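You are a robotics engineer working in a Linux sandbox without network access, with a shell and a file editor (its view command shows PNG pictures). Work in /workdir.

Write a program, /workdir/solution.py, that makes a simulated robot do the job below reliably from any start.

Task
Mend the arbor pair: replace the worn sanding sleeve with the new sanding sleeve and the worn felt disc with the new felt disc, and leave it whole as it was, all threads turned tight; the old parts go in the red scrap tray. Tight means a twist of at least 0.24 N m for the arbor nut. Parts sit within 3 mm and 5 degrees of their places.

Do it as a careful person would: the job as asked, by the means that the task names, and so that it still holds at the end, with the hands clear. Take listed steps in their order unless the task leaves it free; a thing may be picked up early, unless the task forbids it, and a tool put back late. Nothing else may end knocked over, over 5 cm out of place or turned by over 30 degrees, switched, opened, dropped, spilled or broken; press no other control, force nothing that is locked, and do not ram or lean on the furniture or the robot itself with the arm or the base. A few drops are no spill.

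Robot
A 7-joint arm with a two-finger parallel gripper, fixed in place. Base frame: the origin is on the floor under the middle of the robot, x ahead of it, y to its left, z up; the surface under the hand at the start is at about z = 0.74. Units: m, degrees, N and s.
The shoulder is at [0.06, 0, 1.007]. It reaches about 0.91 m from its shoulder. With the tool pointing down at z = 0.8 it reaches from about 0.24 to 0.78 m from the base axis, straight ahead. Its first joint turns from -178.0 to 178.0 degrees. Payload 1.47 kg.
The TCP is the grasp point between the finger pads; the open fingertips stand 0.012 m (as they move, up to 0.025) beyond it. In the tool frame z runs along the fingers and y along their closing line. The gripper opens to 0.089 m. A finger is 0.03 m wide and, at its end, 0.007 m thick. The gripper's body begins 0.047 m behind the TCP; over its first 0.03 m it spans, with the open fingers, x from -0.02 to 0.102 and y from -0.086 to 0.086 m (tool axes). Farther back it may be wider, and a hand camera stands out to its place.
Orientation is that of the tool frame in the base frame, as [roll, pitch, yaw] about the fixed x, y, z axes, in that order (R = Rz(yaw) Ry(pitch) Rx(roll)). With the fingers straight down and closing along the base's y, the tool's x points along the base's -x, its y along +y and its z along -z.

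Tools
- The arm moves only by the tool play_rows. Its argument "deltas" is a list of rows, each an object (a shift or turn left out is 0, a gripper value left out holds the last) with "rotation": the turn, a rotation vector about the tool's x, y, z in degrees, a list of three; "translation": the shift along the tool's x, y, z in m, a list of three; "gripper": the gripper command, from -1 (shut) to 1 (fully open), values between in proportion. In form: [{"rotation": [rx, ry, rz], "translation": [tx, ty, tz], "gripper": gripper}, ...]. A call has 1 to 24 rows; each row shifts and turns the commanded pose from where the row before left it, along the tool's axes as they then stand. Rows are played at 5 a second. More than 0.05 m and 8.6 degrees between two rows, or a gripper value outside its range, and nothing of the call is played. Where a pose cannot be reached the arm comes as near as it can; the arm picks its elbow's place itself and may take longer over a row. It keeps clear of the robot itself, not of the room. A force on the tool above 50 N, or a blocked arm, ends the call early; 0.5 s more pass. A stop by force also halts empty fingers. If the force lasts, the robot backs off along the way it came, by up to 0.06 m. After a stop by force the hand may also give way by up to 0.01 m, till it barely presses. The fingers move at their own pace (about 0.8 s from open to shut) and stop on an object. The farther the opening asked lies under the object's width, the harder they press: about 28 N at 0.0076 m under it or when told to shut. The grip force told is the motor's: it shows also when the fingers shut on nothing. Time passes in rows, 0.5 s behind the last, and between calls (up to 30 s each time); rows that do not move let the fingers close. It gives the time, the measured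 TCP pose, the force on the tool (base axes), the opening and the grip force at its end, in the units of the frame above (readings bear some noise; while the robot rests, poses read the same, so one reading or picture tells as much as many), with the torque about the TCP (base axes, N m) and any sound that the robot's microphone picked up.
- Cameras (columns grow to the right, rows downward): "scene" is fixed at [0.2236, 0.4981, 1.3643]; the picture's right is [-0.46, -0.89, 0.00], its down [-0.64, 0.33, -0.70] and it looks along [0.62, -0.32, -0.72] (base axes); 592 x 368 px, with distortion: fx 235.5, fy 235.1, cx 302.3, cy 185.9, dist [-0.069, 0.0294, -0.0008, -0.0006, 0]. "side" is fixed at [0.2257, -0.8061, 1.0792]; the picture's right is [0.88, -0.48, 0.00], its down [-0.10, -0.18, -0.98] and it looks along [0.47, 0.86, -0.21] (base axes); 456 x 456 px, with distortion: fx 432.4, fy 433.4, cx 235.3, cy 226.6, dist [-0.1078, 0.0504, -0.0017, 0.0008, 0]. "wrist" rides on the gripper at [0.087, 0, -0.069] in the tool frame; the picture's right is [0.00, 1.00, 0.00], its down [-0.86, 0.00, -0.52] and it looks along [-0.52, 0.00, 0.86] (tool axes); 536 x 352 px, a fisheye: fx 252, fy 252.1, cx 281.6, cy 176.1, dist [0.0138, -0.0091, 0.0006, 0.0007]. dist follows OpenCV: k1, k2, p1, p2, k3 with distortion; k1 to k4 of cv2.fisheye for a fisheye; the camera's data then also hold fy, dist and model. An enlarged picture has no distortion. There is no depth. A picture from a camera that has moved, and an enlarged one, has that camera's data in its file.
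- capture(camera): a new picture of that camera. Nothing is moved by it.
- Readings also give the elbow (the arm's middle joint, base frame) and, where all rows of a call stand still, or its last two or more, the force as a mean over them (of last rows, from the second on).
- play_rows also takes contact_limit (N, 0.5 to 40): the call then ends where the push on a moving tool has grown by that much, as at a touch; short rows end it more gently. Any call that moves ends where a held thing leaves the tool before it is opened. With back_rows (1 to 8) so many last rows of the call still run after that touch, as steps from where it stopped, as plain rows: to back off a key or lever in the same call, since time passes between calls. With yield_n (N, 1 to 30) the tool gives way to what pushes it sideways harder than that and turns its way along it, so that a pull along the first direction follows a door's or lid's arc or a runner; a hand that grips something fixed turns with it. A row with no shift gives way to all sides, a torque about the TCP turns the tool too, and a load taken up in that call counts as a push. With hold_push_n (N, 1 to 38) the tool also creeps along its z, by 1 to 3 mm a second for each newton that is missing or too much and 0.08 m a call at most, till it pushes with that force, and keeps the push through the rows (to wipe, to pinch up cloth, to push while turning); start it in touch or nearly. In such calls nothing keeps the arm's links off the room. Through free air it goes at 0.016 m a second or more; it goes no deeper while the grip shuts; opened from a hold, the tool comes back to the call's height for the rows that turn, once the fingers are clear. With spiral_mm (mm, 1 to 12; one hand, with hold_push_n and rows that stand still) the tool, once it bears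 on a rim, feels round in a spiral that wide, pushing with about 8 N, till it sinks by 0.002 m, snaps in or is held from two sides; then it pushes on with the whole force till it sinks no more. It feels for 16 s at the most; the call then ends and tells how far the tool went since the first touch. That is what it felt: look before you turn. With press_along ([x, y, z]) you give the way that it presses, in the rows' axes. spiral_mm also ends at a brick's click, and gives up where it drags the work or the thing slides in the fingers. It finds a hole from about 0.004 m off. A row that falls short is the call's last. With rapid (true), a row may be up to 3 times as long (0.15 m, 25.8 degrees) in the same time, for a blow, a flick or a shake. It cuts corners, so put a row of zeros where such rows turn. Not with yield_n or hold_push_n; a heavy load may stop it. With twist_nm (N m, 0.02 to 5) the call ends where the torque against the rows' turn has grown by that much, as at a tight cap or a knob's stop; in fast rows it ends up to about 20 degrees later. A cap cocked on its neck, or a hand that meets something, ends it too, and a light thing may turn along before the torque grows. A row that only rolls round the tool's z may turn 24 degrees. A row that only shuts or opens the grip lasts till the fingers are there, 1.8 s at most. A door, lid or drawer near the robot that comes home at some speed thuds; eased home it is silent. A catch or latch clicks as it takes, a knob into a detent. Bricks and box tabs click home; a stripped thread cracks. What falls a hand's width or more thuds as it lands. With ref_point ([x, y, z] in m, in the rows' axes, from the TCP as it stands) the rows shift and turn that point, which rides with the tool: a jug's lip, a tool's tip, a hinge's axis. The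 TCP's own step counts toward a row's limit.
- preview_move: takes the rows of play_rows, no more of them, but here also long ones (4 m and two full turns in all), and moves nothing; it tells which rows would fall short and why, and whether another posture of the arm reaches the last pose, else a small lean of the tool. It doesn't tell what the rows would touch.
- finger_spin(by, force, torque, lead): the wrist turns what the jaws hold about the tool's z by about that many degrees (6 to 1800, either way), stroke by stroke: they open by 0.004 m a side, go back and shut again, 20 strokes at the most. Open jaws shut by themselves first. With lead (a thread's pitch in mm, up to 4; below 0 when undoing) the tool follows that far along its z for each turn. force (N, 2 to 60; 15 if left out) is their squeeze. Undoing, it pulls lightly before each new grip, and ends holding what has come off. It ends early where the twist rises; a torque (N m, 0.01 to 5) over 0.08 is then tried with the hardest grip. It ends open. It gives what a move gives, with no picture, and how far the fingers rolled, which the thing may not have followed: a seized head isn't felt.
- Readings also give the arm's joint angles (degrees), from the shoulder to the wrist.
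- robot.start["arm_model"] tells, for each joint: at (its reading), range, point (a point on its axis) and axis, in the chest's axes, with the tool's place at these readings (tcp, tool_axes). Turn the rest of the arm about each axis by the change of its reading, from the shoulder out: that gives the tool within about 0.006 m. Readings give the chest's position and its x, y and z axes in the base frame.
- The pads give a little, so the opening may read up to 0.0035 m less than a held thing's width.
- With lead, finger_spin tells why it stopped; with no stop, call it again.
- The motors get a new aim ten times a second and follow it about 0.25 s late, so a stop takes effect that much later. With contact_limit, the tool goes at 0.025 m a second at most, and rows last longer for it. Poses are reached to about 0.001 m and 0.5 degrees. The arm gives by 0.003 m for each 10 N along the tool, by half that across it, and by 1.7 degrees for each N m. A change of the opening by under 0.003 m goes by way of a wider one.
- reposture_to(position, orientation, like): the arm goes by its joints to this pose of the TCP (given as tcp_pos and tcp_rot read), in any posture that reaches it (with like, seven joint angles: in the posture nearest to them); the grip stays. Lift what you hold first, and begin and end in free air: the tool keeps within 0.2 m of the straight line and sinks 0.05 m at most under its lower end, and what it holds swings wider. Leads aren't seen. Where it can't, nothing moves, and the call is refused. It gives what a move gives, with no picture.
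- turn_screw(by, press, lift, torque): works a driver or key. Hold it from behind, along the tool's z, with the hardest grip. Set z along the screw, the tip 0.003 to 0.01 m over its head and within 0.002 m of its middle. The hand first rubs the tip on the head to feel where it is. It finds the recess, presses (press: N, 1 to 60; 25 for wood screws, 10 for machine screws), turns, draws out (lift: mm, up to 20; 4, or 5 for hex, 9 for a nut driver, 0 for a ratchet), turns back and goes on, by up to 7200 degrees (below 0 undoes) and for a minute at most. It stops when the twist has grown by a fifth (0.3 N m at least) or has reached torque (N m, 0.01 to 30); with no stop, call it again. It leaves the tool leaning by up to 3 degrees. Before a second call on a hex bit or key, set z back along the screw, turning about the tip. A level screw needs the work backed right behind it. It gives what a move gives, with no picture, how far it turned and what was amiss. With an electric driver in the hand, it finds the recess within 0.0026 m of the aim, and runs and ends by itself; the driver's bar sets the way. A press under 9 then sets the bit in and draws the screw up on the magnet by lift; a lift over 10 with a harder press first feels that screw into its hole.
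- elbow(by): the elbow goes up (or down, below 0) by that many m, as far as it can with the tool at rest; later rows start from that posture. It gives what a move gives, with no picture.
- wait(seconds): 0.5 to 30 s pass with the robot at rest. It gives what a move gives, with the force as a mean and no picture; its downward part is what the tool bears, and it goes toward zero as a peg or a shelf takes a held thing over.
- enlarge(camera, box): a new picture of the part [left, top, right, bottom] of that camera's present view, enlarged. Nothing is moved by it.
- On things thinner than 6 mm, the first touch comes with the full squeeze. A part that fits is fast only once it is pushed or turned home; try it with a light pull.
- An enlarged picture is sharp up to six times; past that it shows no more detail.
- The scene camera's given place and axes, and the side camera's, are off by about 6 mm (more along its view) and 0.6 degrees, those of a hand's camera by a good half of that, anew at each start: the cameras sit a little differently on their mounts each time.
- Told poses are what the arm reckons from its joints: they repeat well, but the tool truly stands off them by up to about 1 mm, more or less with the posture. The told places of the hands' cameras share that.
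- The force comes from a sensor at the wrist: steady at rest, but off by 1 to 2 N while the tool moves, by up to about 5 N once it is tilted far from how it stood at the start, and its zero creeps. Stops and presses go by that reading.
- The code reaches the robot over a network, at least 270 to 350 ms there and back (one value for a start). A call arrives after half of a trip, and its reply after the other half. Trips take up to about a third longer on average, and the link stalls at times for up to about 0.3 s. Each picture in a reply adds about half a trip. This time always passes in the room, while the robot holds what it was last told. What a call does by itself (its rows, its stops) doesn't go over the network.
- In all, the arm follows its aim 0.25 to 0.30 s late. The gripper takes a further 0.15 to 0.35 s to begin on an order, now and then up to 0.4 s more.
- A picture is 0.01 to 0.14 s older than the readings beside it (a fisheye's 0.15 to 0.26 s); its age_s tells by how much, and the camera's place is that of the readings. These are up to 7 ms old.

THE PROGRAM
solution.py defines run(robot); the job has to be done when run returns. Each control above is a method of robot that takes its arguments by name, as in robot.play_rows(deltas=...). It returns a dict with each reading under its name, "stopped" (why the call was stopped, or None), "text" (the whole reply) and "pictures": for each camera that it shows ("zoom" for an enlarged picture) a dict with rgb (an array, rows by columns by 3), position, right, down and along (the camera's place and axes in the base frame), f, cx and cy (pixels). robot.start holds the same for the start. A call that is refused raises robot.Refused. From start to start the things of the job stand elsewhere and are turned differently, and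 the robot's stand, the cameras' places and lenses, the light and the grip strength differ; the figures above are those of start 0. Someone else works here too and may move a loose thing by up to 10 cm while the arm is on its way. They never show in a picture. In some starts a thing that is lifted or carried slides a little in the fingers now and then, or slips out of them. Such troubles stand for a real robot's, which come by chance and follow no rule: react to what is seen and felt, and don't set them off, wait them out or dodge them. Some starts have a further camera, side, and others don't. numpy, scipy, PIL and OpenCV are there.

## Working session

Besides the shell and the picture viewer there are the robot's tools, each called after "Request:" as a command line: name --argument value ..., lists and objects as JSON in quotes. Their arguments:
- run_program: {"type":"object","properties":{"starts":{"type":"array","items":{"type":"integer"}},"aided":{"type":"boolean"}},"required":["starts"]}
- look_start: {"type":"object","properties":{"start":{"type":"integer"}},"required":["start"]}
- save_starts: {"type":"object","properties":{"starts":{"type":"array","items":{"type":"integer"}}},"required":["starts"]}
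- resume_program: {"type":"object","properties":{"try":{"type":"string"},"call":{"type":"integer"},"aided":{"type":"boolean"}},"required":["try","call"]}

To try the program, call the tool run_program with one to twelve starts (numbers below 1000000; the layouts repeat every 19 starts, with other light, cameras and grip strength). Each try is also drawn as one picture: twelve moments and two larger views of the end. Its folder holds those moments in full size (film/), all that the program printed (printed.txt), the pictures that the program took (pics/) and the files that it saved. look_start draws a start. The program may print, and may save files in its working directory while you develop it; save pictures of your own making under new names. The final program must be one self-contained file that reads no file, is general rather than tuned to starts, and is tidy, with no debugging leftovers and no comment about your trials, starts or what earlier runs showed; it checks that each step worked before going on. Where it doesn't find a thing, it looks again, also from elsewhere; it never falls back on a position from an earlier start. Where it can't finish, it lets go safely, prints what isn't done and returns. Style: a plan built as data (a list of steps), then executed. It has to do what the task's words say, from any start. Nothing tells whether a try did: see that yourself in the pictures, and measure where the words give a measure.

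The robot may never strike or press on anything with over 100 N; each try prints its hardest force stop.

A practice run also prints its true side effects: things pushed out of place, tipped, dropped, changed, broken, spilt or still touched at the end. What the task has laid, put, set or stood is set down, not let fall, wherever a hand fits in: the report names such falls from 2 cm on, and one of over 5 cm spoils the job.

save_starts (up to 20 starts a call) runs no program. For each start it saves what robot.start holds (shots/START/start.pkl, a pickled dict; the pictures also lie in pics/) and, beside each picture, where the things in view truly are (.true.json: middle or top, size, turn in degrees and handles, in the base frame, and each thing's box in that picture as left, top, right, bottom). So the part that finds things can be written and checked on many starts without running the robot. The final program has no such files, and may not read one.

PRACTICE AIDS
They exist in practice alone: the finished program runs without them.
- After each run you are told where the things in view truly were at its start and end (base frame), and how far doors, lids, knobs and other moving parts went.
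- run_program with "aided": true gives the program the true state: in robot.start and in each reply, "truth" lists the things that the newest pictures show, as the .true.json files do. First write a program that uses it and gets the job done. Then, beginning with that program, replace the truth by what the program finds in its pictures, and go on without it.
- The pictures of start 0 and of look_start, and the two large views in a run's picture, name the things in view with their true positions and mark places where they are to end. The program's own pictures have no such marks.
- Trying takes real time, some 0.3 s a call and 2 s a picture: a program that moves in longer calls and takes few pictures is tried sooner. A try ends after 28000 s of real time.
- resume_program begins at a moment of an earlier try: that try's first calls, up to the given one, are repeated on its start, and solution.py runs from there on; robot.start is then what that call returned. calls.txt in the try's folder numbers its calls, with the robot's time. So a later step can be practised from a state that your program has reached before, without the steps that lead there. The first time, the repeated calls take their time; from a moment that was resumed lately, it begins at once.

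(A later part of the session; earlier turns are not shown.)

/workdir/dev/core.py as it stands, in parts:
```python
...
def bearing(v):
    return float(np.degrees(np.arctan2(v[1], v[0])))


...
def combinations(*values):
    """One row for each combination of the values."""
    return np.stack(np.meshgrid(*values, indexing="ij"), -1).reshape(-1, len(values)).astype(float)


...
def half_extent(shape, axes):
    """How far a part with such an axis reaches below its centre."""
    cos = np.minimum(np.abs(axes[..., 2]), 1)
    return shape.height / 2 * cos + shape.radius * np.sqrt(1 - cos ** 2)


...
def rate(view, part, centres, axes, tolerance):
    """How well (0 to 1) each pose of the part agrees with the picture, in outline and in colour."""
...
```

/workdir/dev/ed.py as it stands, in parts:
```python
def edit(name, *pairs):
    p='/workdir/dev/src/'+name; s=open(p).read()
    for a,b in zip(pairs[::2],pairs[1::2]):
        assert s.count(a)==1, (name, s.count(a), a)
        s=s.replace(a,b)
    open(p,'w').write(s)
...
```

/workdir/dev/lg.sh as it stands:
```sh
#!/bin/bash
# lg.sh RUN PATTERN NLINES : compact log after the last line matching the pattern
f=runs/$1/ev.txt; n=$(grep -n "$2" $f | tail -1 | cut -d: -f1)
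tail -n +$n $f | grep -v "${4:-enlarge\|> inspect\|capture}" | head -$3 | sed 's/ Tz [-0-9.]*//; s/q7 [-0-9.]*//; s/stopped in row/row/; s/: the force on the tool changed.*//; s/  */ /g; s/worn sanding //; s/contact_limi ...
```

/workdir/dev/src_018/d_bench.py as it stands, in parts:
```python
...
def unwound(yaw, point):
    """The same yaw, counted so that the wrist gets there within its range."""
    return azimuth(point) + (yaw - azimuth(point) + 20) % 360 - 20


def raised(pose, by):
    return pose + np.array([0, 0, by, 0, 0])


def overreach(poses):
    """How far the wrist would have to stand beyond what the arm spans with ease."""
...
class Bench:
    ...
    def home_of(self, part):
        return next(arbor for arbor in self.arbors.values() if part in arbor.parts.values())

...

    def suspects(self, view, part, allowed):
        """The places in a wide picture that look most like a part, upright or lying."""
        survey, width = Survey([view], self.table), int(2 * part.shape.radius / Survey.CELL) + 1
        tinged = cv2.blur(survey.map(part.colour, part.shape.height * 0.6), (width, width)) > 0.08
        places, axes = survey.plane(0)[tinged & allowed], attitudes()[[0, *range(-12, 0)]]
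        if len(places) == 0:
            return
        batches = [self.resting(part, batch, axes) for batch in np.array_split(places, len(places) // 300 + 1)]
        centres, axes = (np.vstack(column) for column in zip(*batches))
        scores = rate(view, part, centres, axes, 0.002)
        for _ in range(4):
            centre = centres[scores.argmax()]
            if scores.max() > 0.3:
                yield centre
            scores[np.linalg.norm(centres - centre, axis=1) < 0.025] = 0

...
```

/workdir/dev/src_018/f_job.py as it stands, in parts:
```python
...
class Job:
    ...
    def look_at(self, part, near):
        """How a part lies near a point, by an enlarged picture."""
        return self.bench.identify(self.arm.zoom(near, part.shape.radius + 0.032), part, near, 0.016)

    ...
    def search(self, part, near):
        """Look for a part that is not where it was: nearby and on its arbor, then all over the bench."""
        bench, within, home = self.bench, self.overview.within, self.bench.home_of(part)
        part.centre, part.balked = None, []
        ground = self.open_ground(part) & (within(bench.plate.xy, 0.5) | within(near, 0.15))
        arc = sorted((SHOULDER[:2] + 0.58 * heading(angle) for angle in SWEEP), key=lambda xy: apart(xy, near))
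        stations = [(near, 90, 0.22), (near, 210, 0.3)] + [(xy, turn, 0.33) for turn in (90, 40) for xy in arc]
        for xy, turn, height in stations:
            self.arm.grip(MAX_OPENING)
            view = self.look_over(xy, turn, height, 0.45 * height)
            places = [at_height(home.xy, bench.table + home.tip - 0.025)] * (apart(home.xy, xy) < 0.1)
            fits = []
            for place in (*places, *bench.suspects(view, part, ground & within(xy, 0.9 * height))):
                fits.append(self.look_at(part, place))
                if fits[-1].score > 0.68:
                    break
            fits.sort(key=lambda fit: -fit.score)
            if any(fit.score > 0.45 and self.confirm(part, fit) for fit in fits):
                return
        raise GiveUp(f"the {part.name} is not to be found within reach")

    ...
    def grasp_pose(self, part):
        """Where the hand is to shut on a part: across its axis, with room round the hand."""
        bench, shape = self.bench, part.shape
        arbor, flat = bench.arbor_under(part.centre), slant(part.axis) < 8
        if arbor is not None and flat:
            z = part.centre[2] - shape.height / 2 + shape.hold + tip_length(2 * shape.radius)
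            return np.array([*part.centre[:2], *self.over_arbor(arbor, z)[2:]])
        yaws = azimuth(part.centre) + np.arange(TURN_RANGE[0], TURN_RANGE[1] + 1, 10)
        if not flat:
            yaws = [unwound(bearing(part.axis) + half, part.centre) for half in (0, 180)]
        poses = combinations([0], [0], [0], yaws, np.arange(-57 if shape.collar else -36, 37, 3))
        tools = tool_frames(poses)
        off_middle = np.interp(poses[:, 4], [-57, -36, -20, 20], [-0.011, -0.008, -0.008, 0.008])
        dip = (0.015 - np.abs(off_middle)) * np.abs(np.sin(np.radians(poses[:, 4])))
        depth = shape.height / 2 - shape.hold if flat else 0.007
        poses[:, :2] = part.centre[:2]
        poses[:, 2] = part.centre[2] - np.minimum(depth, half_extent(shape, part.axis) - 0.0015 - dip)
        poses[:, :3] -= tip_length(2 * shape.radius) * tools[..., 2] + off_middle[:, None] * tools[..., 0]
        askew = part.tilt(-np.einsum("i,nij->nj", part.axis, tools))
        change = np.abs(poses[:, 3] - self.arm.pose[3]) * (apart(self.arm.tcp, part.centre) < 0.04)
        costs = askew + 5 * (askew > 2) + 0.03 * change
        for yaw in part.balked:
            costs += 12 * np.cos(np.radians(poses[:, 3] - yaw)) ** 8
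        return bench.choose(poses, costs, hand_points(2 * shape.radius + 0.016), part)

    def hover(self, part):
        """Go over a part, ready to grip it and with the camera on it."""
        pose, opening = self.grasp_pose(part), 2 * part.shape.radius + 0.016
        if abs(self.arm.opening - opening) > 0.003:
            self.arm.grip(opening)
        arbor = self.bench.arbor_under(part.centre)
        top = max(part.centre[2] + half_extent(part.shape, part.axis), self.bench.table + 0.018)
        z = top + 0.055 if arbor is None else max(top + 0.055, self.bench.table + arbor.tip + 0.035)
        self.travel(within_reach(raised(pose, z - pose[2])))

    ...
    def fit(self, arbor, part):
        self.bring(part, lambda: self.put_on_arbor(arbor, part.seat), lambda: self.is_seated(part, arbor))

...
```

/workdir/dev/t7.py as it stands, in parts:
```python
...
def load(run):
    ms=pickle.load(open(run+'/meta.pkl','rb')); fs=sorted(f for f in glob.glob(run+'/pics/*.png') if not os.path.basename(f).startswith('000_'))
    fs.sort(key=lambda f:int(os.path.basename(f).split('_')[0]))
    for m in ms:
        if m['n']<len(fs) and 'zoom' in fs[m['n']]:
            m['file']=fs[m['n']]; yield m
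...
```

```bash
cd /workdir && dev/lg.sh 018_start1 DROP 60 "enlarge\|> inspect\|capture\|\. play"; echo ------; dev/lg.sh 018_start37 DROP 30 "enlarge\|> inspect\|capture\|\. play"
```

```text
81 DROP arbor nut 5
83 . wait 0 [517.3 -12.3 887. ] [179.9, -0.1, 38.3] F [0.6, 0.0, 0.8] w 0.0543 0.0 
83 EXC set_down Slipped('the arbor nut was dropped')
85 > search arbor nut 
89 LOOK arbor nut [560.3 -19.9 817.8] [0.09, 0.15, 0.28, 0.25, 0.16, 0.15, 0.18] -> [556.8 -39.6 854.4] 80 0.25 err [ 47.8 -20.6 102.4] tilt 27
90 LOOK arbor nut [508. -18. 747.7] [0.43, 0.34, 0.74, 0.59] -> [509.4 -19.8 755.6] 27 0.71 err [ 0.4 -0.8 3.6] tilt 27
90 > confirm arbor nut 
90 CHOOSE [509.3 -19.8 773.4] turn 193 pitch -3.0 room -5.0
93 LOOK arbor nut [509.4 -19.8 755.6] [0.19, 0.24, 0.25, 0.27] -> [499.3 -19.4 757.3] 53 0.24 err [-9.7 -0.4 5.3] tilt 27
93 INSPECT arbor nut False [0.19, 0.24, 0.25, 0.27] [509.4 -19.8 755.6] slant 27.4 err [ 0.4 -0.8 3.6] tilt 27
97 LOOK arbor nut [560.3 -19.9 817.8] [0.1, 0.17, 0.27, 0.12, 0.17, 0.15, 0.21] -> [562.6 -12.1 859.4] 65 0.24 err [ 53.6 6.9 107.4] tilt 27
98 LOOK arbor nut [ 544. -202. 767.7] [0.28, 0.43, 0.44, 0.38] -> [ 543.4 -213.9 764.9] 41 0.41 err [-16.6 -53.9 -62.1] tilt 0
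99 LOOK arbor nut [512. -18. 757.2] [0.38, 0.52, 0.52, 0.51] -> [511.7 -20.6 757.2] 86 0.49 err [ 2.7 -1.6 5.2] tilt 27
100 LOOK arbor nut [ 536. -222. 747.7] [0.26, 0.43, 0.43, 0.41] -> [ 540.5 -213.8 763.1] 36 0.4 err [-19.5 -53.8 -63.9] tilt 0
101 LOOK arbor nut [524. -6. 777.2] [0.36, 0.52, 0.51, 0.41] -> [515.4 -18.2 767.8] 86 0.49 err [ 6.4 0.8 15.8] tilt 27
101 > confirm arbor nut 
101 CHOOSE [511.4 -20.5 775.2] turn 158 pitch -9.0 room -5.5
104 LOOK arbor nut [511.7 -20.6 757.2] [0.28, 0.51, 0.39, 0.46] -> [510.4 -20.1 757.3] 82 0.48 err [ 1.4 -1.1 5.3] tilt 27
104 INSPECT arbor nut False [0.28, 0.51, 0.39, 0.46] [511.7 -20.6 757.2] slant 85.8 err [ 2.7 -1.6 5.2] tilt 27
104 > confirm arbor nut 
104 CHOOSE [515. -18.1 786. ] turn 157 pitch -12.0 room -1.5
106 LOOK arbor nut [515.4 -18.2 767.8] [0.32, 0.56, 0.46, 0.49] -> [510.9 -19.1 756.4] 80 0.53 err [ 1.9 -0.1 4.4] tilt 27
106 INSPECT arbor nut False [0.32, 0.56, 0.46, 0.49] [515.4 -18.2 767.8] slant 85.9 err [ 6.4 0.8 15.8] tilt 27
110 LOOK arbor nut [560.3 -19.9 817.8] [0.09, 0.36, 0.21, 0.21, 0.09, 0.16, 0.18] -> [567.4 -30.6 843.7] 89 0.33 err [ 58.4 -11.6 91.7] tilt 27
111 LOOK arbor nut [508. -18. 747.7] [0.42, 0.77, 0.56, 0.78] -> [511.7 -23.6 761.2] 27 0.75 err [ 2.7 -4.6 9.2] tilt 27
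111 > confirm arbor nut 
111 CHOOSE [511.4 -23.7 779.2] turn 191 pitch -9.0 room -1.5
114 LOOK arbor nut [511.7 -23.6 761.2] [0.25, 0.45, 0.56, 0.41] -> [500.7 -19.8 757.1] 66 0.53 err [-8.3 -0.8 5.1] tilt 27
114 INSPECT arbor nut False [0.25, 0.45, 0.56, 0.41] [511.7 -23.6 761.2] slant 26.8 err [ 2.7 -4.6 9.2] tilt 27
118 LOOK arbor nut [524. -10. 777.2] [0.35, 0.51, 0.36, 0.53] -> [514. -18.3 757.3] 83 0.5 err [5. 0.7 5.3] tilt 27
119 LOOK arbor nut [508. -18. 757.2] [0.38, 0.5, 0.39, 0.52] -> [518.2 -15.7 768.5] 83 0.49 err [ 9.2 3.3 16.5] tilt 27
120 LOOK arbor nut [556. 10. 828.9] [0.27, 0.33, 0.42, 0.32] -> [545.3 2. 840.7] 84 0.39 err [36.3 21. 88.7] tilt 27
121 LOOK arbor nut [420. 262. 795.2] [0.32, 0.35, 0.34, 0.36] -> [409.9 254.6 785.7] 0 0.32 err [-99.1 273.6 33.7] tilt 27
121 > confirm arbor nut 
121 CHOOSE [513.7 -18.2 775.3] turn 160 pitch -9.0 room -6.8
124 INSPECT arbor nut True [0.33, 0.58, 0.51, 0.35] [505.7 -19.5 755.9] slant 75.4 err [-3.3 -0.5 3.9] tilt 27
124 > take arbor nut
124 CHOOSE [505.5 -19.5 773.8] turn 195 pitch -6.0 room -3.1
126 LOOK arbor nut [505.7 -19.5 755.9] [0.27, 0.48, 0.49, 0.53] -> [500.5 -19.4 757.1] 67 0.5 err [-8.5 -0.4 5.1] tilt 27
126 INSPECT arbor nut False [0.27, 0.48, 0.49, 0.53] [505.7 -19.5 755.9] slant 75.4 err [-3.3 -0.5 3.9] tilt 27
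126 > search arbor nut 
130 LOOK arbor nut [560.3 -19.9 817.8] [0.08, 0.16, 0.25, 0.25, 0.07, 0.03, 0.14] -> [558. -34.8 852.8] 78 0.22 err [ 49. -15.8 100.8] tilt 27
131 LOOK arbor nut [508. -18. 747.7] [0.42, 0.76, 0.39, 0.76] -> [509. -19.5 754.5] 27 0.73 err [-0. -0.5 2.5] tilt 27
131 > confirm arbor nut 
131 CHOOSE [508.9 -19.5 772.3] turn 193 pitch -3.0 room -4.7
134 LOOK arbor nut [509. -19.5 754.5] [0.2, 0.29, 0.38, 0.27] -> [507.3 -11.4 756.8] 76 0.35 err [-1.7 7.6 4.8] tilt 27
134 INSPECT arbor nut False [0.2, 0.29, 0.38, 0.27] [509. -19.5 754.5] slant 26.6 err [-0. -0.5 2.5] tilt 27
138 LOOK arbor nut [560.3 -19.9 817.8] [0.13, 0.08, 0.13, 0.12, 0.2, 0.1, 0.1] -> [560.3 -19.7 855. ] 40 0.17 err [ 51.3 -0.7 103. ] tilt 27
139 LOOK arbor nut [ 548. -202. 767.7] [0.27, 0.45, 0.43, 0.43] -> [ 547. -209.8 766.9] 40 0.42 err [-13. -49.8 -60.1] tilt 0
140 LOOK arbor nut [512. -18. 757.2] [0.39, 0.7, 0.72, 0.28] -> [506.6 -20.2 750.4] 25 0.69 err [-2.4 -1.2 -1.6] tilt 27
140 > confirm arbor nut 
140 CHOOSE [506.3 -20.3 768.4] turn 197 pitch -9.0 room -6.3
143 LOOK arbor nut [506.6 -20.2 750.4] [0.3, 0.47, 0.52, 0.5] -> [504.2 -20.2 756.9] 73 0.49 err [-4.8 -1.2 4.9] tilt 27
143 INSPECT arbor nut False [0.3, 0.47, 0.52, 0.5] [506.6 -20.2 750.4] slant 25.3 err [-2.4 -1.2 -1.6] tilt 27
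147 LOOK arbor nut [560.3 -19.9 817.8] [0.18, 0.21, 0.36, 0.21, 0.23, 0.21, 0.24] -> [567.5 -30.5 843.8] 90 0.33 err [ 58.5 -11.5 91.8] tilt 27
148 LOOK arbor nut [508. -18. 747.7] [0.43, 0.78, 0.77, 0.56] -> [510.5 -21.3 757. ] 27 0.75 err [ 1.5 -2.3 5. ] tilt 27
148 > confirm arbor nut 
148 CHOOSE [510.2 -21.4 775. ] turn 194 pitch -9.0 room -5.7
151 LOOK arbor nut [510.5 -21.3 757. ] [0.27, 0.38, 0.54, 0.48] -> [500.3 -19.7 756.9] 66 0.51 err [-8.7 -0.7 4.9] tilt 27
151 INSPECT arbor nut False [0.27, 0.38, 0.54, 0.48] [510.5 -21.3 757. ] slant 27.0 err [ 1.5 -2.3 5. ] tilt 27
------
385 DROP arbor nut 7
387 . wait 0 [ 406.3 -453. 871.9] [179.9, -0.1, -27.6] F [0.6, 0.0, 0.3] w 0.0542 0.0 
387 EXC set_down Slipped('the arbor nut was dropped')
389 > search arbor nut 
393 LOOK arbor nut [ 424.9 -508.8 811.9] [0.08, 0.3, 0.23, 0.3, 0.23, 0.12, 0.16] -> [ 419.1 -516.7 855. ] 70 0.27 err [ 11.1 -54.7 99. ] tilt 142
394 LOOK arbor nut [ 404. -466. 767.8] [0.51, 0.62, 0.61, 0.6] -> [ 409.5 -463.7 757.7] 38 0.59 err [ 1.5 -1.7 1.7] tilt 142
395 LOOK arbor nut [ 572. -386. 767.8] [0.34, 0.32, 0.33, 0.41] -> [ 581.3 -381.3 758.3] 46 0.38 err [ 58.3 28.7 -74.7] tilt 0
396 LOOK arbor nut [ 588. -378. 747.8] [0.31, 0.42, 0.32, 0.53] -> [ 578.8 -384.2 759.1] 43 0.5 err [ 55.8 25.8 -73.9] tilt 0
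397 LOOK arbor nut [ 388. -522. 777.3] [0.16, 0.53, 0.51, 0.32] -> [ 392.2 -504.8 825.8] 63 0.5 err [-15.8 -42.8 69.8] tilt 142
397 > confirm arbor nut 
397 CHOOSE [ 409.1 -463.3 775.9] turn 187 pitch -12.0 room -4.1
400 LOOK arbor nut [ 409.5 -463.7 757.7] [0.19, 0.31, 0.47, 0.3] -> [ 422.8 -467.6 777.5] 85 0.44 err [14.8 -5.6 21.5] tilt 142
400 INSPECT arbor nut False [0.19, 0.31, 0.47, 0.3] [ 409.5 -463.7 757.7] slant 37.8 err [ 1.5 -1.7 1.7] tilt 142
400 > confirm arbor nut 
400 CHOOSE [ 582.3 -382.1 777.8] turn 66 pitch -27.0 room 5.3
402 LOOK arbor nut [ 578.8 -384.2 759.1] [0.19, 0.35, 0.24, 0.37] -> [ 576.8 -381.8 757.5] 85 0.34 err [ 53.8 28.2 -75.5] tilt 0
402 INSPECT arbor nut False [0.19, 0.35, 0.24, 0.37] [ 578.8 -384.2 759.1] slant 43.0 err [ 55.8 25.8 -73.9] tilt 0
402 > confirm arbor nut 
402 CHOOSE [ 382.3 -505.5 843.1] turn 242 pitch -42.0 room 7.6
405 LOOK arbor nut [ 392.2 -504.8 825.8] [0.2, 0.35, 0.45, 0.43] -> [ 388.4 -492.2 777.5] 86 0.42 err [-19.6 -30.2 21.5] tilt 142
405 INSPECT arbor nut False [0.2, 0.35, 0.45, 0.43] [ 392.2 -504.8 825.8] slant 63.3 err [-15.8 -42.8 69.8] tilt 142
409 LOOK arbor nut [ 424.9 -508.8 811.9] [0.07, 0.29, 0.16, 0.15, 0.21, 0.11, 0.16] -> [ 422.9 -528.4 850.9] 87 0.26 err [ 14.9 -66.4 94.9] tilt 142
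410 LOOK arbor nut [ 420. -474. 777.3] [0.41, 0.32, 0.35, 0.45] -> [ 416.8 -465.8 767.8] 0 0.41 err [ 8.8 -3.8 11.8] tilt 142
411 LOOK arbor nut [ 344. -598. 799.3] [0.21, 0.28, 0.36, 0.32] -> [ 341.8 -596. 800.4] 76 0.33 err [ -66.2 -134. 44.4] tilt 142
412 LOOK arbor nut [ 408. -458. 747.8] [0.41, 0.38, 0.34, 0.43] -> [ 417.2 -465.9 767.8] 0 0.41 err [ 9.2 -3.9 11.8] tilt 142
413 LOOK arbor nut [ 436. -478. 829.3] [0.3, 0.26, 0.32, 0.46] -> [ 440.3 -476.9 829.4] 85 0.43 err [ 32.3 -14.9 73.4] tilt 142
417 LOOK arbor nut [ 424.9 -508.8 811.9] [0.07, 0.28, 0.29, 0.26, 0.23, 0.21, 0.23] -> [ 416.5 -513.4 845.7] 89 0.26 err [ 8.5 -51.4 89.7] tilt 142
418 LOOK arbor nut [ 404. -470. 767.8] [0.45, 0.56, 0.58, 0.51] -> [ 409.1 -464. 758.1] 38 0.55 err [ 1.1 -2. 2.1] tilt 142
419 LOOK arbor nut [ 596. -370. 747.8] [0.3, 0.4, 0.39, 0.31] -> [ 593.6 -367.8 758.6] 45 0.37 err [ 70.6 42.2 -74.4] tilt 0
420 LOOK arbor nut [ 572. -382. 757.8] [0.45, 0.33, 0.45, 0.46] -> [ 563.8 -387.4 767.8] 0 0.45 err [ 40.8 22.6 -65.2] tilt 0
```

```bash
cd /workdir && dev/lg.sh 018_start25 DROP 70 "enlarge\|> inspect\|capture\|\. play\|> reach_round\|> lift\|> take\|> set_down"; echo ------; dev/lg.sh 018_start47 DROP 50 "enlarge\|> inspect\|capture\|\. play"
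```

```text
423 DROP arbor nut 1
425 . wait 0 [533.7 -52.7 883.9] [179.9, -0.1, 61.5] F [0.3, 0.0, -0.9] w 0.0545 0.0 
425 EXC set_down Slipped('the arbor nut was dropped')
427 > search arbor nut 
432 LOOK arbor nut [560.7 -59.5 811.8] [0.07, 0.29, 0.2, 0.26, 0.11, 0.07, 0.07] -> [555. -70. 837.4] 90 0.26 err [ 71. -32. 90.4] tilt 180
433 LOOK arbor nut [484. -38. 747.7] [0.67, 0.71, 0.61, 0.56] -> [485.2 -38.7 747.7] 0 0.67 err [ 1.2 -0.7 0.7] tilt 180
434 LOOK arbor nut [568. 122. 767.7] [0.31, 0.41, 0.35, 0.3] -> [564.7 109.7 822.8] 84 0.38 err [ 4.7 29.7 -10.2] tilt 0
435 LOOK arbor nut [568. 110. 822.9] [0.22, 0.29, 0.42, 0.36] -> [564.7 109.6 823. ] 84 0.39 err [ 4.7 29.6 -10. ] tilt 0
436 LOOK arbor nut [ 504. -178. 799.2] [0.18, 0.09, 0.3, 0.23] -> [ 506.4 -170. 794.5] 69 0.27 err [ 22.4 -132. 47.5] tilt 180
436 > confirm arbor nut 
436 CHOOSE [485.2 -38.7 767.9] turn 20 pitch 0.0 room 16.1
439 INSPECT arbor nut True [0.74] [485.1 -37.6 747.7] slant 0.0 err [1.1 0.4 0.7] tilt 180
439 CHOOSE [486.1 -25.8 769.4] turn 88 pitch -48.0 room 4.0
441 INSPECT arbor nut True [0.57, 0.6, 0.56, 0.54] [484.7 -36.4 747.7] slant 0.0 err [0.7 1.6 0.7] tilt 180
441 CHOOSE [484.7 -36.4 767.9] turn 20 pitch 0.0 room 16.4
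445 CHOOSE [432.1 -33.5 768.3] turn 90 pitch 0.0 room 15.5
451 CHOOSE [432.3 -33.6 767.9] turn 90 pitch 0.0 room 15.2
453 INSPECT arbor nut True [0.77] [433. -33.9 747.7] slant 0.0 err [1. 0.1 0.7] tilt 180
453 CHOOSE [431.8 -19.2 767.8] turn 98 pitch -57.0 room 16.1
455 INSPECT arbor nut True [0.56, 0.52, 0.63, 0.59] [432.6 -31.5 748.9] slant 6.5 err [0.6 2.5 1.9] tilt 180
455 CHOOSE [432.6 -31.7 769.3] turn 90 pitch 6.0 room 15.1
459 CHOOSE [432.1 -32.4 767.7] turn 90 pitch 0.0 room 15.4
465 CHOOSE [432. -33.7 767.9] turn 90 pitch 0.0 room 15.5
467 INSPECT arbor nut True [0.77] [432.5 -36.2 747.7] slant 0.0 err [ 0.5 0.8 -1.3] tilt 176
467 CHOOSE [431.3 -21.5 767.8] turn 98 pitch -57.0 room 16.1
469 INSPECT arbor nut True [0.55, 0.62, 0.58, 0.54] [432. -34.6 748.5] slant 4.7 err [ 0. 2.4 -0.5] tilt 176
469 CHOOSE [432. -34.8 768.8] turn 100 pitch 6.0 room 11.2
473 CHOOSE [432.1 -32.8 768.4] turn 90 pitch 0.0 room 15.4
479 CHOOSE [432. -34.6 767.9] turn 90 pitch 0.0 room 15.5
481 INSPECT arbor nut True [0.77] [432.2 -37.3 747.7] slant 0.0 err [0.2 0.7 0.7] tilt 180
481 CHOOSE [431.1 -22.6 767.8] turn 98 pitch -57.0 room 16.1
483 INSPECT arbor nut True [0.54, 0.62, 0.56, 0.55] [432. -35. 749.2] slant 6.6 err [0. 3. 2.2] tilt 180
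483 CHOOSE [432. -35.2 769.5] turn 80 pitch 6.0 room 15.7
487 CHOOSE [432.1 -32.7 767.6] turn 90 pitch 0.0 room 15.4
493 CHOOSE [432.5 -34.1 767.9] turn 90 pitch 0.0 room 15.0
495 INSPECT arbor nut True [0.77] [432.5 -36.3 747.7] slant 0.0 err [0.5 0.7 0.7] tilt 180
495 CHOOSE [431.3 -21.6 767.8] turn 98 pitch -57.0 room 16.1
497 INSPECT arbor nut True [0.55, 0.63, 0.55, 0.47] [431.9 -34.1 749.2] slant 6.5 err [-0.1 2.9 2.2] tilt 180
497 CHOOSE [431.8 -34.3 769.6] turn 90 pitch 6.0 room 16.0
501 CHOOSE [432.1 -32.4 768.3] turn 90 pitch 0.0 room 15.4
507 CHOOSE [432.1 -34.2 767.9] turn 90 pitch 0.0 room 15.3
509 INSPECT arbor nut True [0.77] [432.3 -37.3 747.7] slant 0.0 err [0.3 0.7 0.7] tilt 180
509 CHOOSE [431.2 -22.6 767.8] turn 98 pitch -57.0 room 16.1
511 INSPECT arbor nut True [0.56, 0.62, 0.62, 0.45] [432.3 -35.1 748.9] slant 5.6 err [0.3 2.9 1.9] tilt 180
511 CHOOSE [432.3 -35.3 769.2] turn 100 pitch 6.0 room 11.0
515 CHOOSE [432.2 -31.9 768.4] turn 90 pitch 0.0 room 15.5
521 CHOOSE [431.6 -34. 767.9] turn 90 pitch 0.0 room 15.8
523 INSPECT arbor nut True [0.78] [432.8 -36.2 747.7] slant 0.0 err [0.8 0.8 0.7] tilt 180
523 CHOOSE [431.7 -21.5 767.8] turn 98 pitch -57.0 room 16.1
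525 LOOK arbor nut [432.8 -36.2 747.7] [0.34, 0.33, 0.55, 0.55] -> [432. -33.9 749.4] 7 0.52 err [0. 3.1 2.4] tilt 180
525 INSPECT arbor nut False [0.34, 0.33, 0.55, 0.55] [432.8 -36.2 747.7] slant 0.0 err [0.8 0.8 0.7] tilt 180
525 > search arbor nut 
529 LOOK arbor nut [432. -38. 747.7] [0.69] -> [432.7 -37.1 747.7] 0 0.69 err [ 0.7 -0.1 0.7] tilt 180
529 > confirm arbor nut 
529 CHOOSE [432.7 -37.1 767.9] turn 90 pitch 0.0 room 14.8
532 INSPECT arbor nut True [0.78] [432.5 -36.1 747.7] slant 0.0 err [0.5 0.9 0.7] tilt 180
532 CHOOSE [431.4 -21.4 767.8] turn 98 pitch -57.0 room 16.1
534 INSPECT arbor nut True [0.56, 0.64, 0.5, 0.59] [432.1 -33.9 749. ] slant 5.1 err [0.1 3.1 2. ] tilt 180
534 CHOOSE [432.1 -34.1 769.3] turn 90 pitch 6.0 room 15.7
538 CHOOSE [432.1 -32.7 768.1] turn 90 pitch 0.0 room 15.4
544 CHOOSE [431.8 -34.3 767.9] turn 90 pitch 0.0 room 15.6
546 INSPECT arbor nut True [0.77] [432.3 -37.1 747.7] slant 0.0 err [ 0.3 -0.1 -1.3] tilt 175
546 CHOOSE [431.2 -22.4 767.8] turn 98 pitch -57.0 room 16.1
548 INSPECT arbor nut True [0.55, 0.62, 0.55, 0.47] [432.2 -35.2 748.6] slant 4.7 err [ 0.2 1.8 -0.4] tilt 175
548 CHOOSE [432.2 -35.3 768.9] turn 90 pitch 3.0 room 15.5
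552 CHOOSE [432.1 -33.1 768.2] turn 90 pitch 0.0 room 15.4
558 CHOOSE [432.5 -33.6 767.9] turn 90 pitch 0.0 room 15.0
560 INSPECT arbor nut True [0.77] [432.7 -35.6 747.7] slant 0.0 err [0.7 0.4 0.7] tilt 180
560 CHOOSE [431.5 -20.9 767.8] turn 98 pitch -57.0 room 16.1
562 INSPECT arbor nut True [0.56, 0.63, 0.56, 0.51] [432.5 -33.4 749.4] slant 6.2 err [0.5 2.6 2.4] tilt 180
------
84 DROP arbor nut 6
86 . wait 0 [505.5 120.7 868.1] [180.0, 0.2, 44.3] F [-0.5, -0.1, -0.3] w 0.054 0.0 
86 EXC set_down Slipped('the arbor nut was dropped')
88 > search arbor nut 
92 LOOK arbor nut [560.2 79.2 818. ] [0.14, 0.17, 0.33, 0.27, 0.09, 0.11, 0.09] -> [563.4 65.8 859.4] 53 0.3 err [ 3.4 125.8 32.4] tilt 0
93 LOOK arbor nut [564. 206. 785.9] [0.27, 0.26, 0.4, 0.34] -> [568. 215.7 795.6] 51 0.37 err [ 8. 275.7 -31.4] tilt 0
94 LOOK arbor nut [544. 110. 777.4] [0.13, 0.27, 0.29, 0.27] -> [543.3 117.5 777.9] 77 0.26 err [-16.7 177.5 -49.1] tilt 0
95 LOOK arbor nut [572. 50. 777.4] [0.14, 0.35, 0.39, 0.25] -> [557.3 58.9 847.9] 34 0.36 err [ -2.7 118.9 20.9] tilt 0
96 LOOK arbor nut [532. 66. 829.1] [0.08, 0.31, 0.36, 0.41] -> [537.9 71.2 840.2] 81 0.38 err [-22.1 131.2 13.2] tilt 0
100 LOOK arbor nut [560.2 79.2 818. ] [0.1, 0.09, 0.24, 0.23, 0.17, 0.16, 0.19] -> [555.5 95.7 857.9] 70 0.21 err [ -4.5 155.7 30.9] tilt 0
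101 LOOK arbor nut [ 552. -126. 757.9] [0.3, 0.42, 0.3, 0.32] -> [ 552.6 -114.3 761.6] 22 0.39 err [ -7.4 -54.3 -65.4] tilt 0
102 LOOK arbor nut [ 556. -102. 777.4] [0.3, 0.46, 0.42, 0.36] -> [ 554.8 -104. 774.4] 29 0.43 err [ -5.2 -44. -52.6] tilt 0
103 LOOK arbor nut [560. -30. 842.9] [0.57, 0.39, 0.52, 0.47] -> [561.9 -43.1 844.5] 0 0.57 err [ 1.9 16.9 17.5] tilt 0
104 LOOK arbor nut [576. 114. 777.4] [0.28, 0.45, 0.38, 0.45] -> [567.5 114.1 825.5] 63 0.42 err [ 7.5 174.1 -1.5] tilt 0
104 > confirm arbor nut 
107 LOOK arbor nut [561.9 -43.1 844.5] [0.15, 0.26, 0.24, 0.32] -> [559.2 -61.6 852.6] 56 0.29 err [-0.8 -1.6 25.6] tilt 0
107 INSPECT arbor nut False [0.15, 0.26, 0.24, 0.32] [561.9 -43.1 844.5] slant 0.0 err [ 1.9 16.9 17.5] tilt 0
111 LOOK arbor nut [888. 274. 757.4] [0.16, 0.13, 0.19, 0.52] -> [887.4 279.8 757.2] 81 0.49 err [327.4 339.8 -69.8] tilt 0
112 LOOK arbor nut [580. -26. 777.4] [0.31, 0.55, 0.15, 0.33] -> [580.8 -28.7 827.7] 49 0.52 err [20.8 31.3 0.7] tilt 0
113 LOOK arbor nut [580. 218. 785.9] [0.26, 0.43, 0.28, 0.43] -> [574.3 221.5 796.7] 72 0.4 err [ 14.3 281.5 -30.3] tilt 0
114 LOOK arbor nut [596. 98. 777.4] [0.21, 0.43, 0.38, 0.29] -> [592.4 97. 777. ] 89 0.4 err [ 32.4 157. -50. ] tilt 0
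114 > confirm arbor nut 
114 CHOOSE [587.8 -15.7 843.4] turn 63 pitch -57.0 room 11.2
117 LOOK arbor nut [580.8 -28.7 827.7] [0.32, 0.42, 0.45, 0.44] -> [578.1 -34.1 824.5] 72 0.42 err [18.1 25.9 -2.5] tilt 0
117 INSPECT arbor nut False [0.32, 0.42, 0.45, 0.44] [580.8 -28.7 827.7] slant 48.9 err [20.8 31.3 0.7] tilt 0
117 > confirm arbor nut 
121 LOOK arbor nut [596. -90. 777.4] [0.24, 0.5, 0.46, 0.42] -> [580.5 -94. 827.6] 51 0.47 err [ 20.5 -34. 0.6] tilt 0
122 LOOK arbor nut [ 564. -118. 757.9] [0.34, 0.27, 0.29, 0.42] -> [ 557.2 -117.7 763.2] 64 0.39 err [ -2.8 -57.7 -63.8] tilt 0
123 LOOK arbor nut [592. 70. 777.4] [0.1, 0.12, 0.12, 0.22] -> [592.2 83.5 776.6] 89 0.19 err [ 32.2 143.5 -50.4] tilt 0
124 LOOK arbor nut [544. -30. 777.4] [0.1, 0.23, 0.2, 0.21] -> [543.6 -30.2 777.6] 84 0.2 err [-16.4 29.8 -49.4] tilt 0
124 > confirm arbor nut 
124 CHOOSE [ 585. -100.6 845.4] turn 135 pitch 36.0 room 14.3
127 INSPECT arbor nut True [0.37, 0.59, 0.42, 0.17] [579. -82.9 834.6] slant 21.0 err [ 19. -22.9 7.6] tilt 0
127 > take arbor nut
127 CHOOSE [584.2 -89. 852.3] turn 140 pitch 36.0 room 10.3
129 LOOK arbor nut [579. -82.9 834.6] [0.36, 0.43, 0.4, 0.4] -> [578. -79.2 835.1] 76 0.4 err [ 18. -19.2 8.1] tilt 0
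129 INSPECT arbor nut False [0.36, 0.43, 0.4, 0.4] [579. -82.9 834.6] slant 21.0 err [ 19. -22.9 7.6] tilt 0
129 > search arbor nut 
133 LOOK arbor nut [ 576. -102. 777.4] [0.21, 0.49, 0.56, 0.49] -> [566.5 -97.7 826.4] 45 0.53 err [ 6.5 -37.7 -0.6] tilt 0
134 LOOK arbor nut [560. -22. 777.4] [0.19, 0.34, 0.34, 0.33] -> [559.8 -21.1 778.4] 56 0.31 err [ -0.2 38.9 -48.6] tilt 0
135 LOOK arbor nut [ 580. -134. 757.4] [0.21, 0.37, 0.34, 0.43] -> [ 580.4 -124.5 757.3] 87 0.4 err [ 20.4 -64.5 -69.7] tilt 0
136 LOOK arbor nut [ 560. -118. 757.9] [0.22, 0.36, 0.27, 0.17] -> [ 554. -117.3 762.6] 63 0.33 err [ -6. -57.3 -64.4] tilt 0
136 > confirm arbor nut 
136 CHOOSE [ 570.4 -111.9 842.1] turn 298 pitch -57.0 room 14.2
140 LOOK arbor nut [566.5 -97.7 826.4] [0.37, 0.43, 0.48, 0.43] -> [566.3 -95.9 834.6] 68 0.45 err [ 6.3 -35.9 7.6] tilt 0
140 INSPECT arbor nut False [0.37, 0.43, 0.48, 0.43] [566.5 -97.7 826.4] slant 45.5 err [ 6.5 -37.7 -0.6] tilt 0
144 LOOK arbor nut [512. -66. 757.4] [0.18, 0.32, 0.3, 0.34] -> [521.9 -67.7 772.9] 54 0.31 err [-38.1 -7.7 -54.1] tilt 0
145 LOOK arbor nut [ 572. -106. 767.9] [0.32, 0.34, 0.34, 0.28] -> [ 571.6 -105.5 767.9] 0 0.32 err [ 11.6 -45.5 -59.1] tilt 0
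146 LOOK arbor nut [596. 90. 777.4] [0.11, 0.29, 0.28, 0.26] -> [595. 75.4 824.1] 67 0.26 err [ 35. 135.4 -2.9] tilt 0
147 LOOK arbor nut [556. 126. 768.9] [0.06, 0.26, 0.21, 0.22] -> [573.6 122.5 766.9] 38 0.23 err [ 13.6 182.5 -60.1] tilt 0
```

```bash
cd /workdir && for f in runs/0*/ev.txt; do grep -H "Slipped('the .* slipped out" $f | awk '{k=$1" "$2; if(!(k in s)){s[k]=1; print}}' ; done | sed 's/runs\///; s/\/ev.txt//; s/  */ /g' | cut -c1-140; ls runs | wc -l; python3 - <<'E'
import pickle,glob
d=pickle.load(open(sorted(glob.glob('/workdir/shots/*/start.pkl'))[0],'rb'))
print([j['range'] for j in d['arm_model']['joints']] if 'joints' in d['arm_model'] else d['arm_model'])
E
```

```text
011_start1: 525 1121.9 EXC slide_on Slipped('the new felt disc slipped out of the fingers')
012_start0: 439 1011.9 EXC lift Slipped('the brass spacer slipped out of the fingers')
012_start3: 361 759.9 EXC lift Slipped('the brass spacer slipped out of the fingers')
012_start5: 107 241.6 EXC lift Slipped('the brass spacer slipped out of the fingers')
012_start7: 103 236.3 EXC set_down Slipped('the brass spacer slipped out of the fingers')
014_start12: 412 913.0 EXC slide_on Slipped('the brass spacer slipped out of the fingers')
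014_start15: 332 733.3 EXC lift Slipped('the arbor nut slipped out of the fingers')
014_start7: 431 956.4 EXC slide_on Slipped('the brass spacer slipped out of the fingers')
014_start9: 196 420.8 EXC slide_on Slipped('the brass spacer slipped out of the fingers')
014_start9: 416 898.0 EXC lift Slipped('the brass spacer slipped out of the fingers')
015_start35: 132 288.8 EXC lift Slipped('the flange slipped out of the fingers')
017_start27: 403 867.8 EXC lift Slipped('the brass spacer slipped out of the fingers')
017_start27: 420 896.6 EXC lift Slipped('the brass spacer slipped out of the fingers')
017_start35: 108 227.6 EXC set_down Slipped('the arbor nut slipped out of the fingers')
75
{'at': [76.54, -50.86, -46.33, 121.91, -34.44, 96.94, -141.59], 'range': [[-175.0, 175.0], [-116.0, 118.0], [-175.0, 175.0], [-3.0, 181.0], [-175.0, 175.0], [-95.0, 178.0], [-175.0, 175.0]], 'point': [[0.06, 0.0, 0.0], [0.06, 0.0, 0.0], [0.0071, -0.221, 0.1849], [0.0494, -0.2076, 0.2131], [0.3372, -0.0359, 0.318], [0.3372, -0.0359, 0.318], [0.3968, 0.0112, 0.221]], 'axis': [[0.0, 0.0, 1.0], [-0.9725, 0.2328, 0.0], [-0.1805, -0.7543, 0.6312], [-0.5653, 0.6047, 0.561], [0.7787, 0.6156, 0.1211], [-0.6201, 0.7845, -0.0003], [0.0004, -0.0001, -1.0]], 'slides': [False, False, False, False, False, False, False], 'tcp': [0.3969, 0.0112, 0.0712], 'tool_axes': [[-1.0, 0.0014, -0.0004], [0.0014, 1.0, -0.0001], [0.0004, -0.0001, -1.0]]}
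```

```bash
cd /workdir && dev/lg.sh 018_start35 "> tighten  arbor nut" 3 >/dev/null; grep -n "> tighten" runs/018_start35/ev.txt; n=$(grep -n "> tighten" runs/018_start35/ev.txt | head -1 | cut -d: -f1); tail -n +$n runs/018_start35/ev.txt | head -32 | sed 's/  */ /g' | cut -c1-150; cat dev/ed.py
```

```text
450: 291  616.4 > tighten  arbor nut
889: 577 1218.3 > tighten  arbor nut
 291 616.4 > tighten arbor nut
 291 616.4 > reach_round arbor nut 
 292 621.8 . play 20 [560.1 81.1 874.5] [-179.9, 0.0, 28.8] F [0.0, 0.1, 0.0] Tz 0.03 w 0.05 0.0 q7 -3.1 
 293 624.5 . play 9 {'contact_limit': 6} [560.1 81.1 854. ] [-179.9, 0.1, 29.3] F [0.0, 0.2, 0.2] Tz 0.02 w 0.05 0.1 q7 -2.0 
 294 626.7 . play 1 g-1.00 [560.3 80.3 854.4] [180.0, 0.0, 29.3] F [-0.5, -0.4, 1.2] Tz 0.09 w 0.0339 28.0 q7 -2.0 
 295 628.0 . play 2 [560.3 80.3 854.3] [180.0, 0.1, 24.7] F [0.3, -2.4, 0.2] Tz 0.33 w 0.0339 28.1 q7 2.1 
 296 629.3 . play 2 [560.5 80.4 854.3] [179.9, -0.1, 19.4] F [2.5, -1.3, -0.2] Tz 0.23 w 0.0339 27.9 q7 6.8 
 297 630.7 . play 2 [560.6 80.4 854.3] [179.9, -0.2, 14.5] F [2.2, -0.4, 0.2] Tz 0.15 w 0.0336 27.6 q7 11.2 
 298 632.0 . play 2 [560.7 80.4 854.3] [179.7, -0.2, 9.2] F [1.3, -2.6, 0.0] Tz 0.1 w 0.0333 28.0 q7 16.1 
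 299 633.2 . play 2 [560.3 80.3 854.3] [179.8, 0.1, 4.7] F [1.4, -2.1, -0.1] Tz 0.32 w 0.0329 27.5 q7 20.1 
 300 634.5 . play 2 [560.4 80.2 854.3] [179.8, 0.1, -0.3] F [0.5, -3.3, 0.5] Tz 0.28 w 0.0329 28.2 q7 24.6 
 301 636.2 . play 1 g0.08 [560. 80.8 854.1] [179.8, 0.1, -1.0] F [0.1, 0.4, -0.3] Tz 0.02 w 0.0483 0.0 q7 25.3 
 302 638.2 . play 6 [559.9 81.4 893.8] [179.8, 0.1, -1.0] F [0.1, 0.4, 0.0] Tz 0.01 w 0.0483 0.1 q7 22.8 
 302 638.2 > lay_aside arbor nut
 302 638.2 > take arbor nut
 303 642.1 . play 15 [559.7 -59.6 890.5] [-179.7, 0.2, -90.1] F [0.1, 0.3, 0.0] Tz 0.02 w 0.0483 0.0 q7 90.0 
 303 642.1 > inspect arbor nut
 304 642.1 . enlarge {'box': [205, 110, 363, 268]}
 304 642.1 INSPECT arbor nut True [0.76] [560.5 -59.3 828. ] slant 0.0 err [0.5 0.7 1. ] tilt 0
 304 642.1 > unscrew 
 304 642.1 > reach_round arbor nut 
 305 645.5 . play 10 [559.8 -59.7 869.8] [-180.0, 0.1, -136.8] F [-0.1, 0.1, 0.0] Tz 0.02 w 0.0483 0.0 q7 136.2 
 306 648.1 . play 9 {'contact_limit': 6} [560.3 -59.3 848.5] [-180.0, 0.1, -136.8] F [-0.4, 0.2, 0.0] Tz 0.0 w 0.0483 0.0 q7 137.2 
 307 650.4 . play 1 g-1.00 [560.5 -59.6 847.5] [-179.9, 0.1, -136.7] F [-0.6, -0.2, 0.9] Tz 0.06 w 0.0333 28.6 q7 137.3 
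 308 653.2 . play 10 [560.2 -60.3 848.7] [-180.0, 0.1, 103.1] F [0.2, -1.7, -0.2] Tz 0.02 w 0.0329 28.6 q7 -82.2 
 309 654.7 . play 1 g0.08 [560. -59.3 848.7] [-180.0, 0.1, 103.1] F [0.0, 0.0, 0.0] Tz 0.03 w 0.0483 0.1 q7 -82.1 
 310 657.7 . play 11 [560.5 -59. 848.8] [180.0, 0.2, -137.1] F [-0.1, 0.5, -0.1] Tz 0.01 w 0.0483 0.1 q7 137.5 
 311 659.2 . play 1 g-1.00 [560.5 -59.4 848.7] [-179.9, 0.2, -136.9] F [0.4, -0.2, 0.1] Tz 0.04 w 0.0329 27.9 q7 137.4 
 312 662.0 . play 10 [560.2 -60.3 849.8] [-180.0, 0.2, 103.6] F [0.4, -2.3, 0.0] Tz 0.01 w 0.0329 27.8 q7 -83.0 
 313 663.7 . play 1 g0.08 [560.1 -59.3 849.6] [180.0, 0.0, 103.3] F [0.1, 0.3, -0.1] Tz 0.02 w 0.0483 0.1 q7 -82.8 
 314 666.7 . play 11 [559.9 -59.2 850.3] [-179.9, 0.0, -136.8] F [0.0, 0.2, 0.2] Tz 0.01 w 0.0483 0.0 q7 137.6 
 315 668.4 . play 1 g-1.00 [560.3 -59.7 850.3] [-179.9, 0.0, -136.6] F [0.7, -0.2, -0.2] Tz 0.0 w 0.0329 27.8 q7 137.4 
def edit(name, *pairs):
    p='/workdir/dev/src/'+name; s=open(p).read()
    for a,b in zip(pairs[::2],pairs[1::2]):
        assert s.count(a)==1, (name, s.count(a), a)
        s=s.replace(a,b)
    open(p,'w').write(s)
def between(name, a, b, new):
    p='/workdir/dev/src/'+name; s=open(p).read()
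    assert s.count(a)==1, (name, s.count(a), a)
    i=s.index(a); j=s.index(b,i+len(a)) if b else len(s)
    open(p,'w').write(s[:i]+new+s[j:])
```

```bash
cd /workdir && python3 - <<'E'
exec(open('/workdir/dev/ed.py').read())
edit('f_job.py',
"""            yaws = [unwound(bearing(part.axis) + half, part.centre) for half in (0, 180)]
""",
"""            yaws = unwound(bearing(part.axis) + combinations([0, 180], range(-40, 41, 5)).sum(1), part.centre)
""",
"""        costs = askew + 5 * (askew > 2) + 0.03 * change
""",
"""        pinched = np.degrees(np.arcsin(np.abs(tools[..., 1] @ part.axis))) * (not flat)
        costs = askew + 5 * (askew > 2) + 0.03 * change + np.where(pinched < 18, 2 * pinched, np.inf)
""",
"""        pose, opening = self.grasp_pose(part), 2 * part.shape.radius + 0.016
""",
"""        pose, opening = self.grasp_pose(part), 2 * part.shape.radius + 0.016
        upright = np.array([*part.centre[:2], *pose[2:4], 0])
        if pose[4] < -10 and overreach(raised(upright, 0.05)) < 0:      # a look from straight above tells too little
            pose = upright
""",
"""                fits.append(self.look_at(part, place))
                if fits[-1].score > 0.68:
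                    break
""",
"""                fit = self.look_at(part, place)
                if not bench.perched(part, fit.centre, fit.axis):
                    fits.append(fit)
                    if fit.score > 0.68:
                        break
""")
edit('d_bench.py',
"""    def suspects(self, view, part, allowed):
""",
"""    def perched(self, part, centres, axes):
        \"\"\"Which poses are up on something that the part would fall off, and not on its own arbor.\"\"\"
        high = centres[..., 2] - half_extent(part.shape, axes) > self.table + 0.036
        return high & (np.linalg.norm(centres[..., :2] - self.home_of(part).xy, axis=-1) > 0.03)

    def suspects(self, view, part, allowed):
""",
"""        scores = rate(view, part, centres, axes, 0.002)
        for _ in range(4):
""",
"""        scores = rate(view, part, centres, axes, 0.002) * ~self.perched(part, centres, axes)
        for _ in range(4):
""")
E
grep -n "lowest" dev/src/d_bench.py | head; dev/build.sh hook dev/drop.py; grep -n "" runs/018_start1/calls.txt | sed -n 78,88p | cut -c1-140;  grep -n "" runs/018_start25/calls.txt | sed -n 424,428p | cut -c1-140
```

```text
167:            lowest = self.resting(part, at_height(arbor.xy, 0)[None], UP[None])[0][0, 2]
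169:                                for z in np.arange(lowest, max(lowest, self.table + arbor.tip) + 0.02, 0.003)])
184:        order, best, lowest = costs.argsort(), None, np.inf
187:            if costs[batch[0]] >= lowest:
191:            if totals.min() < lowest:
192:                best, lowest = poses[batch[totals.argmin()]], totals.min()
208:            lowest = path[:, 2] + (tool_frames(path)[:, 2] @ hull.T).min(1)
209:            tight = (self.clearance(path, hull, part) < 0.014) | (lowest < self.table + 0.03)
1630 solution.py
78:78 175.2 s play_rows
79:79 177.2 s play_rows
80:80 178.8 s play_rows
81:81 181.1 s play_rows
82:82 184.2 s play_rows
83:83 186.0 s wait
84:84 187.9 s play_rows
85:85 190.1 s play_rows
86:86 191.8 s play_rows
87:87 196.9 s play_rows
88:88 197.2 s capture
424:424 874.1 s play_rows
425:425 876.0 s wait
426:426 877.8 s play_rows
427:427 880.1 s play_rows
428:428 881.8 s play_rows
```

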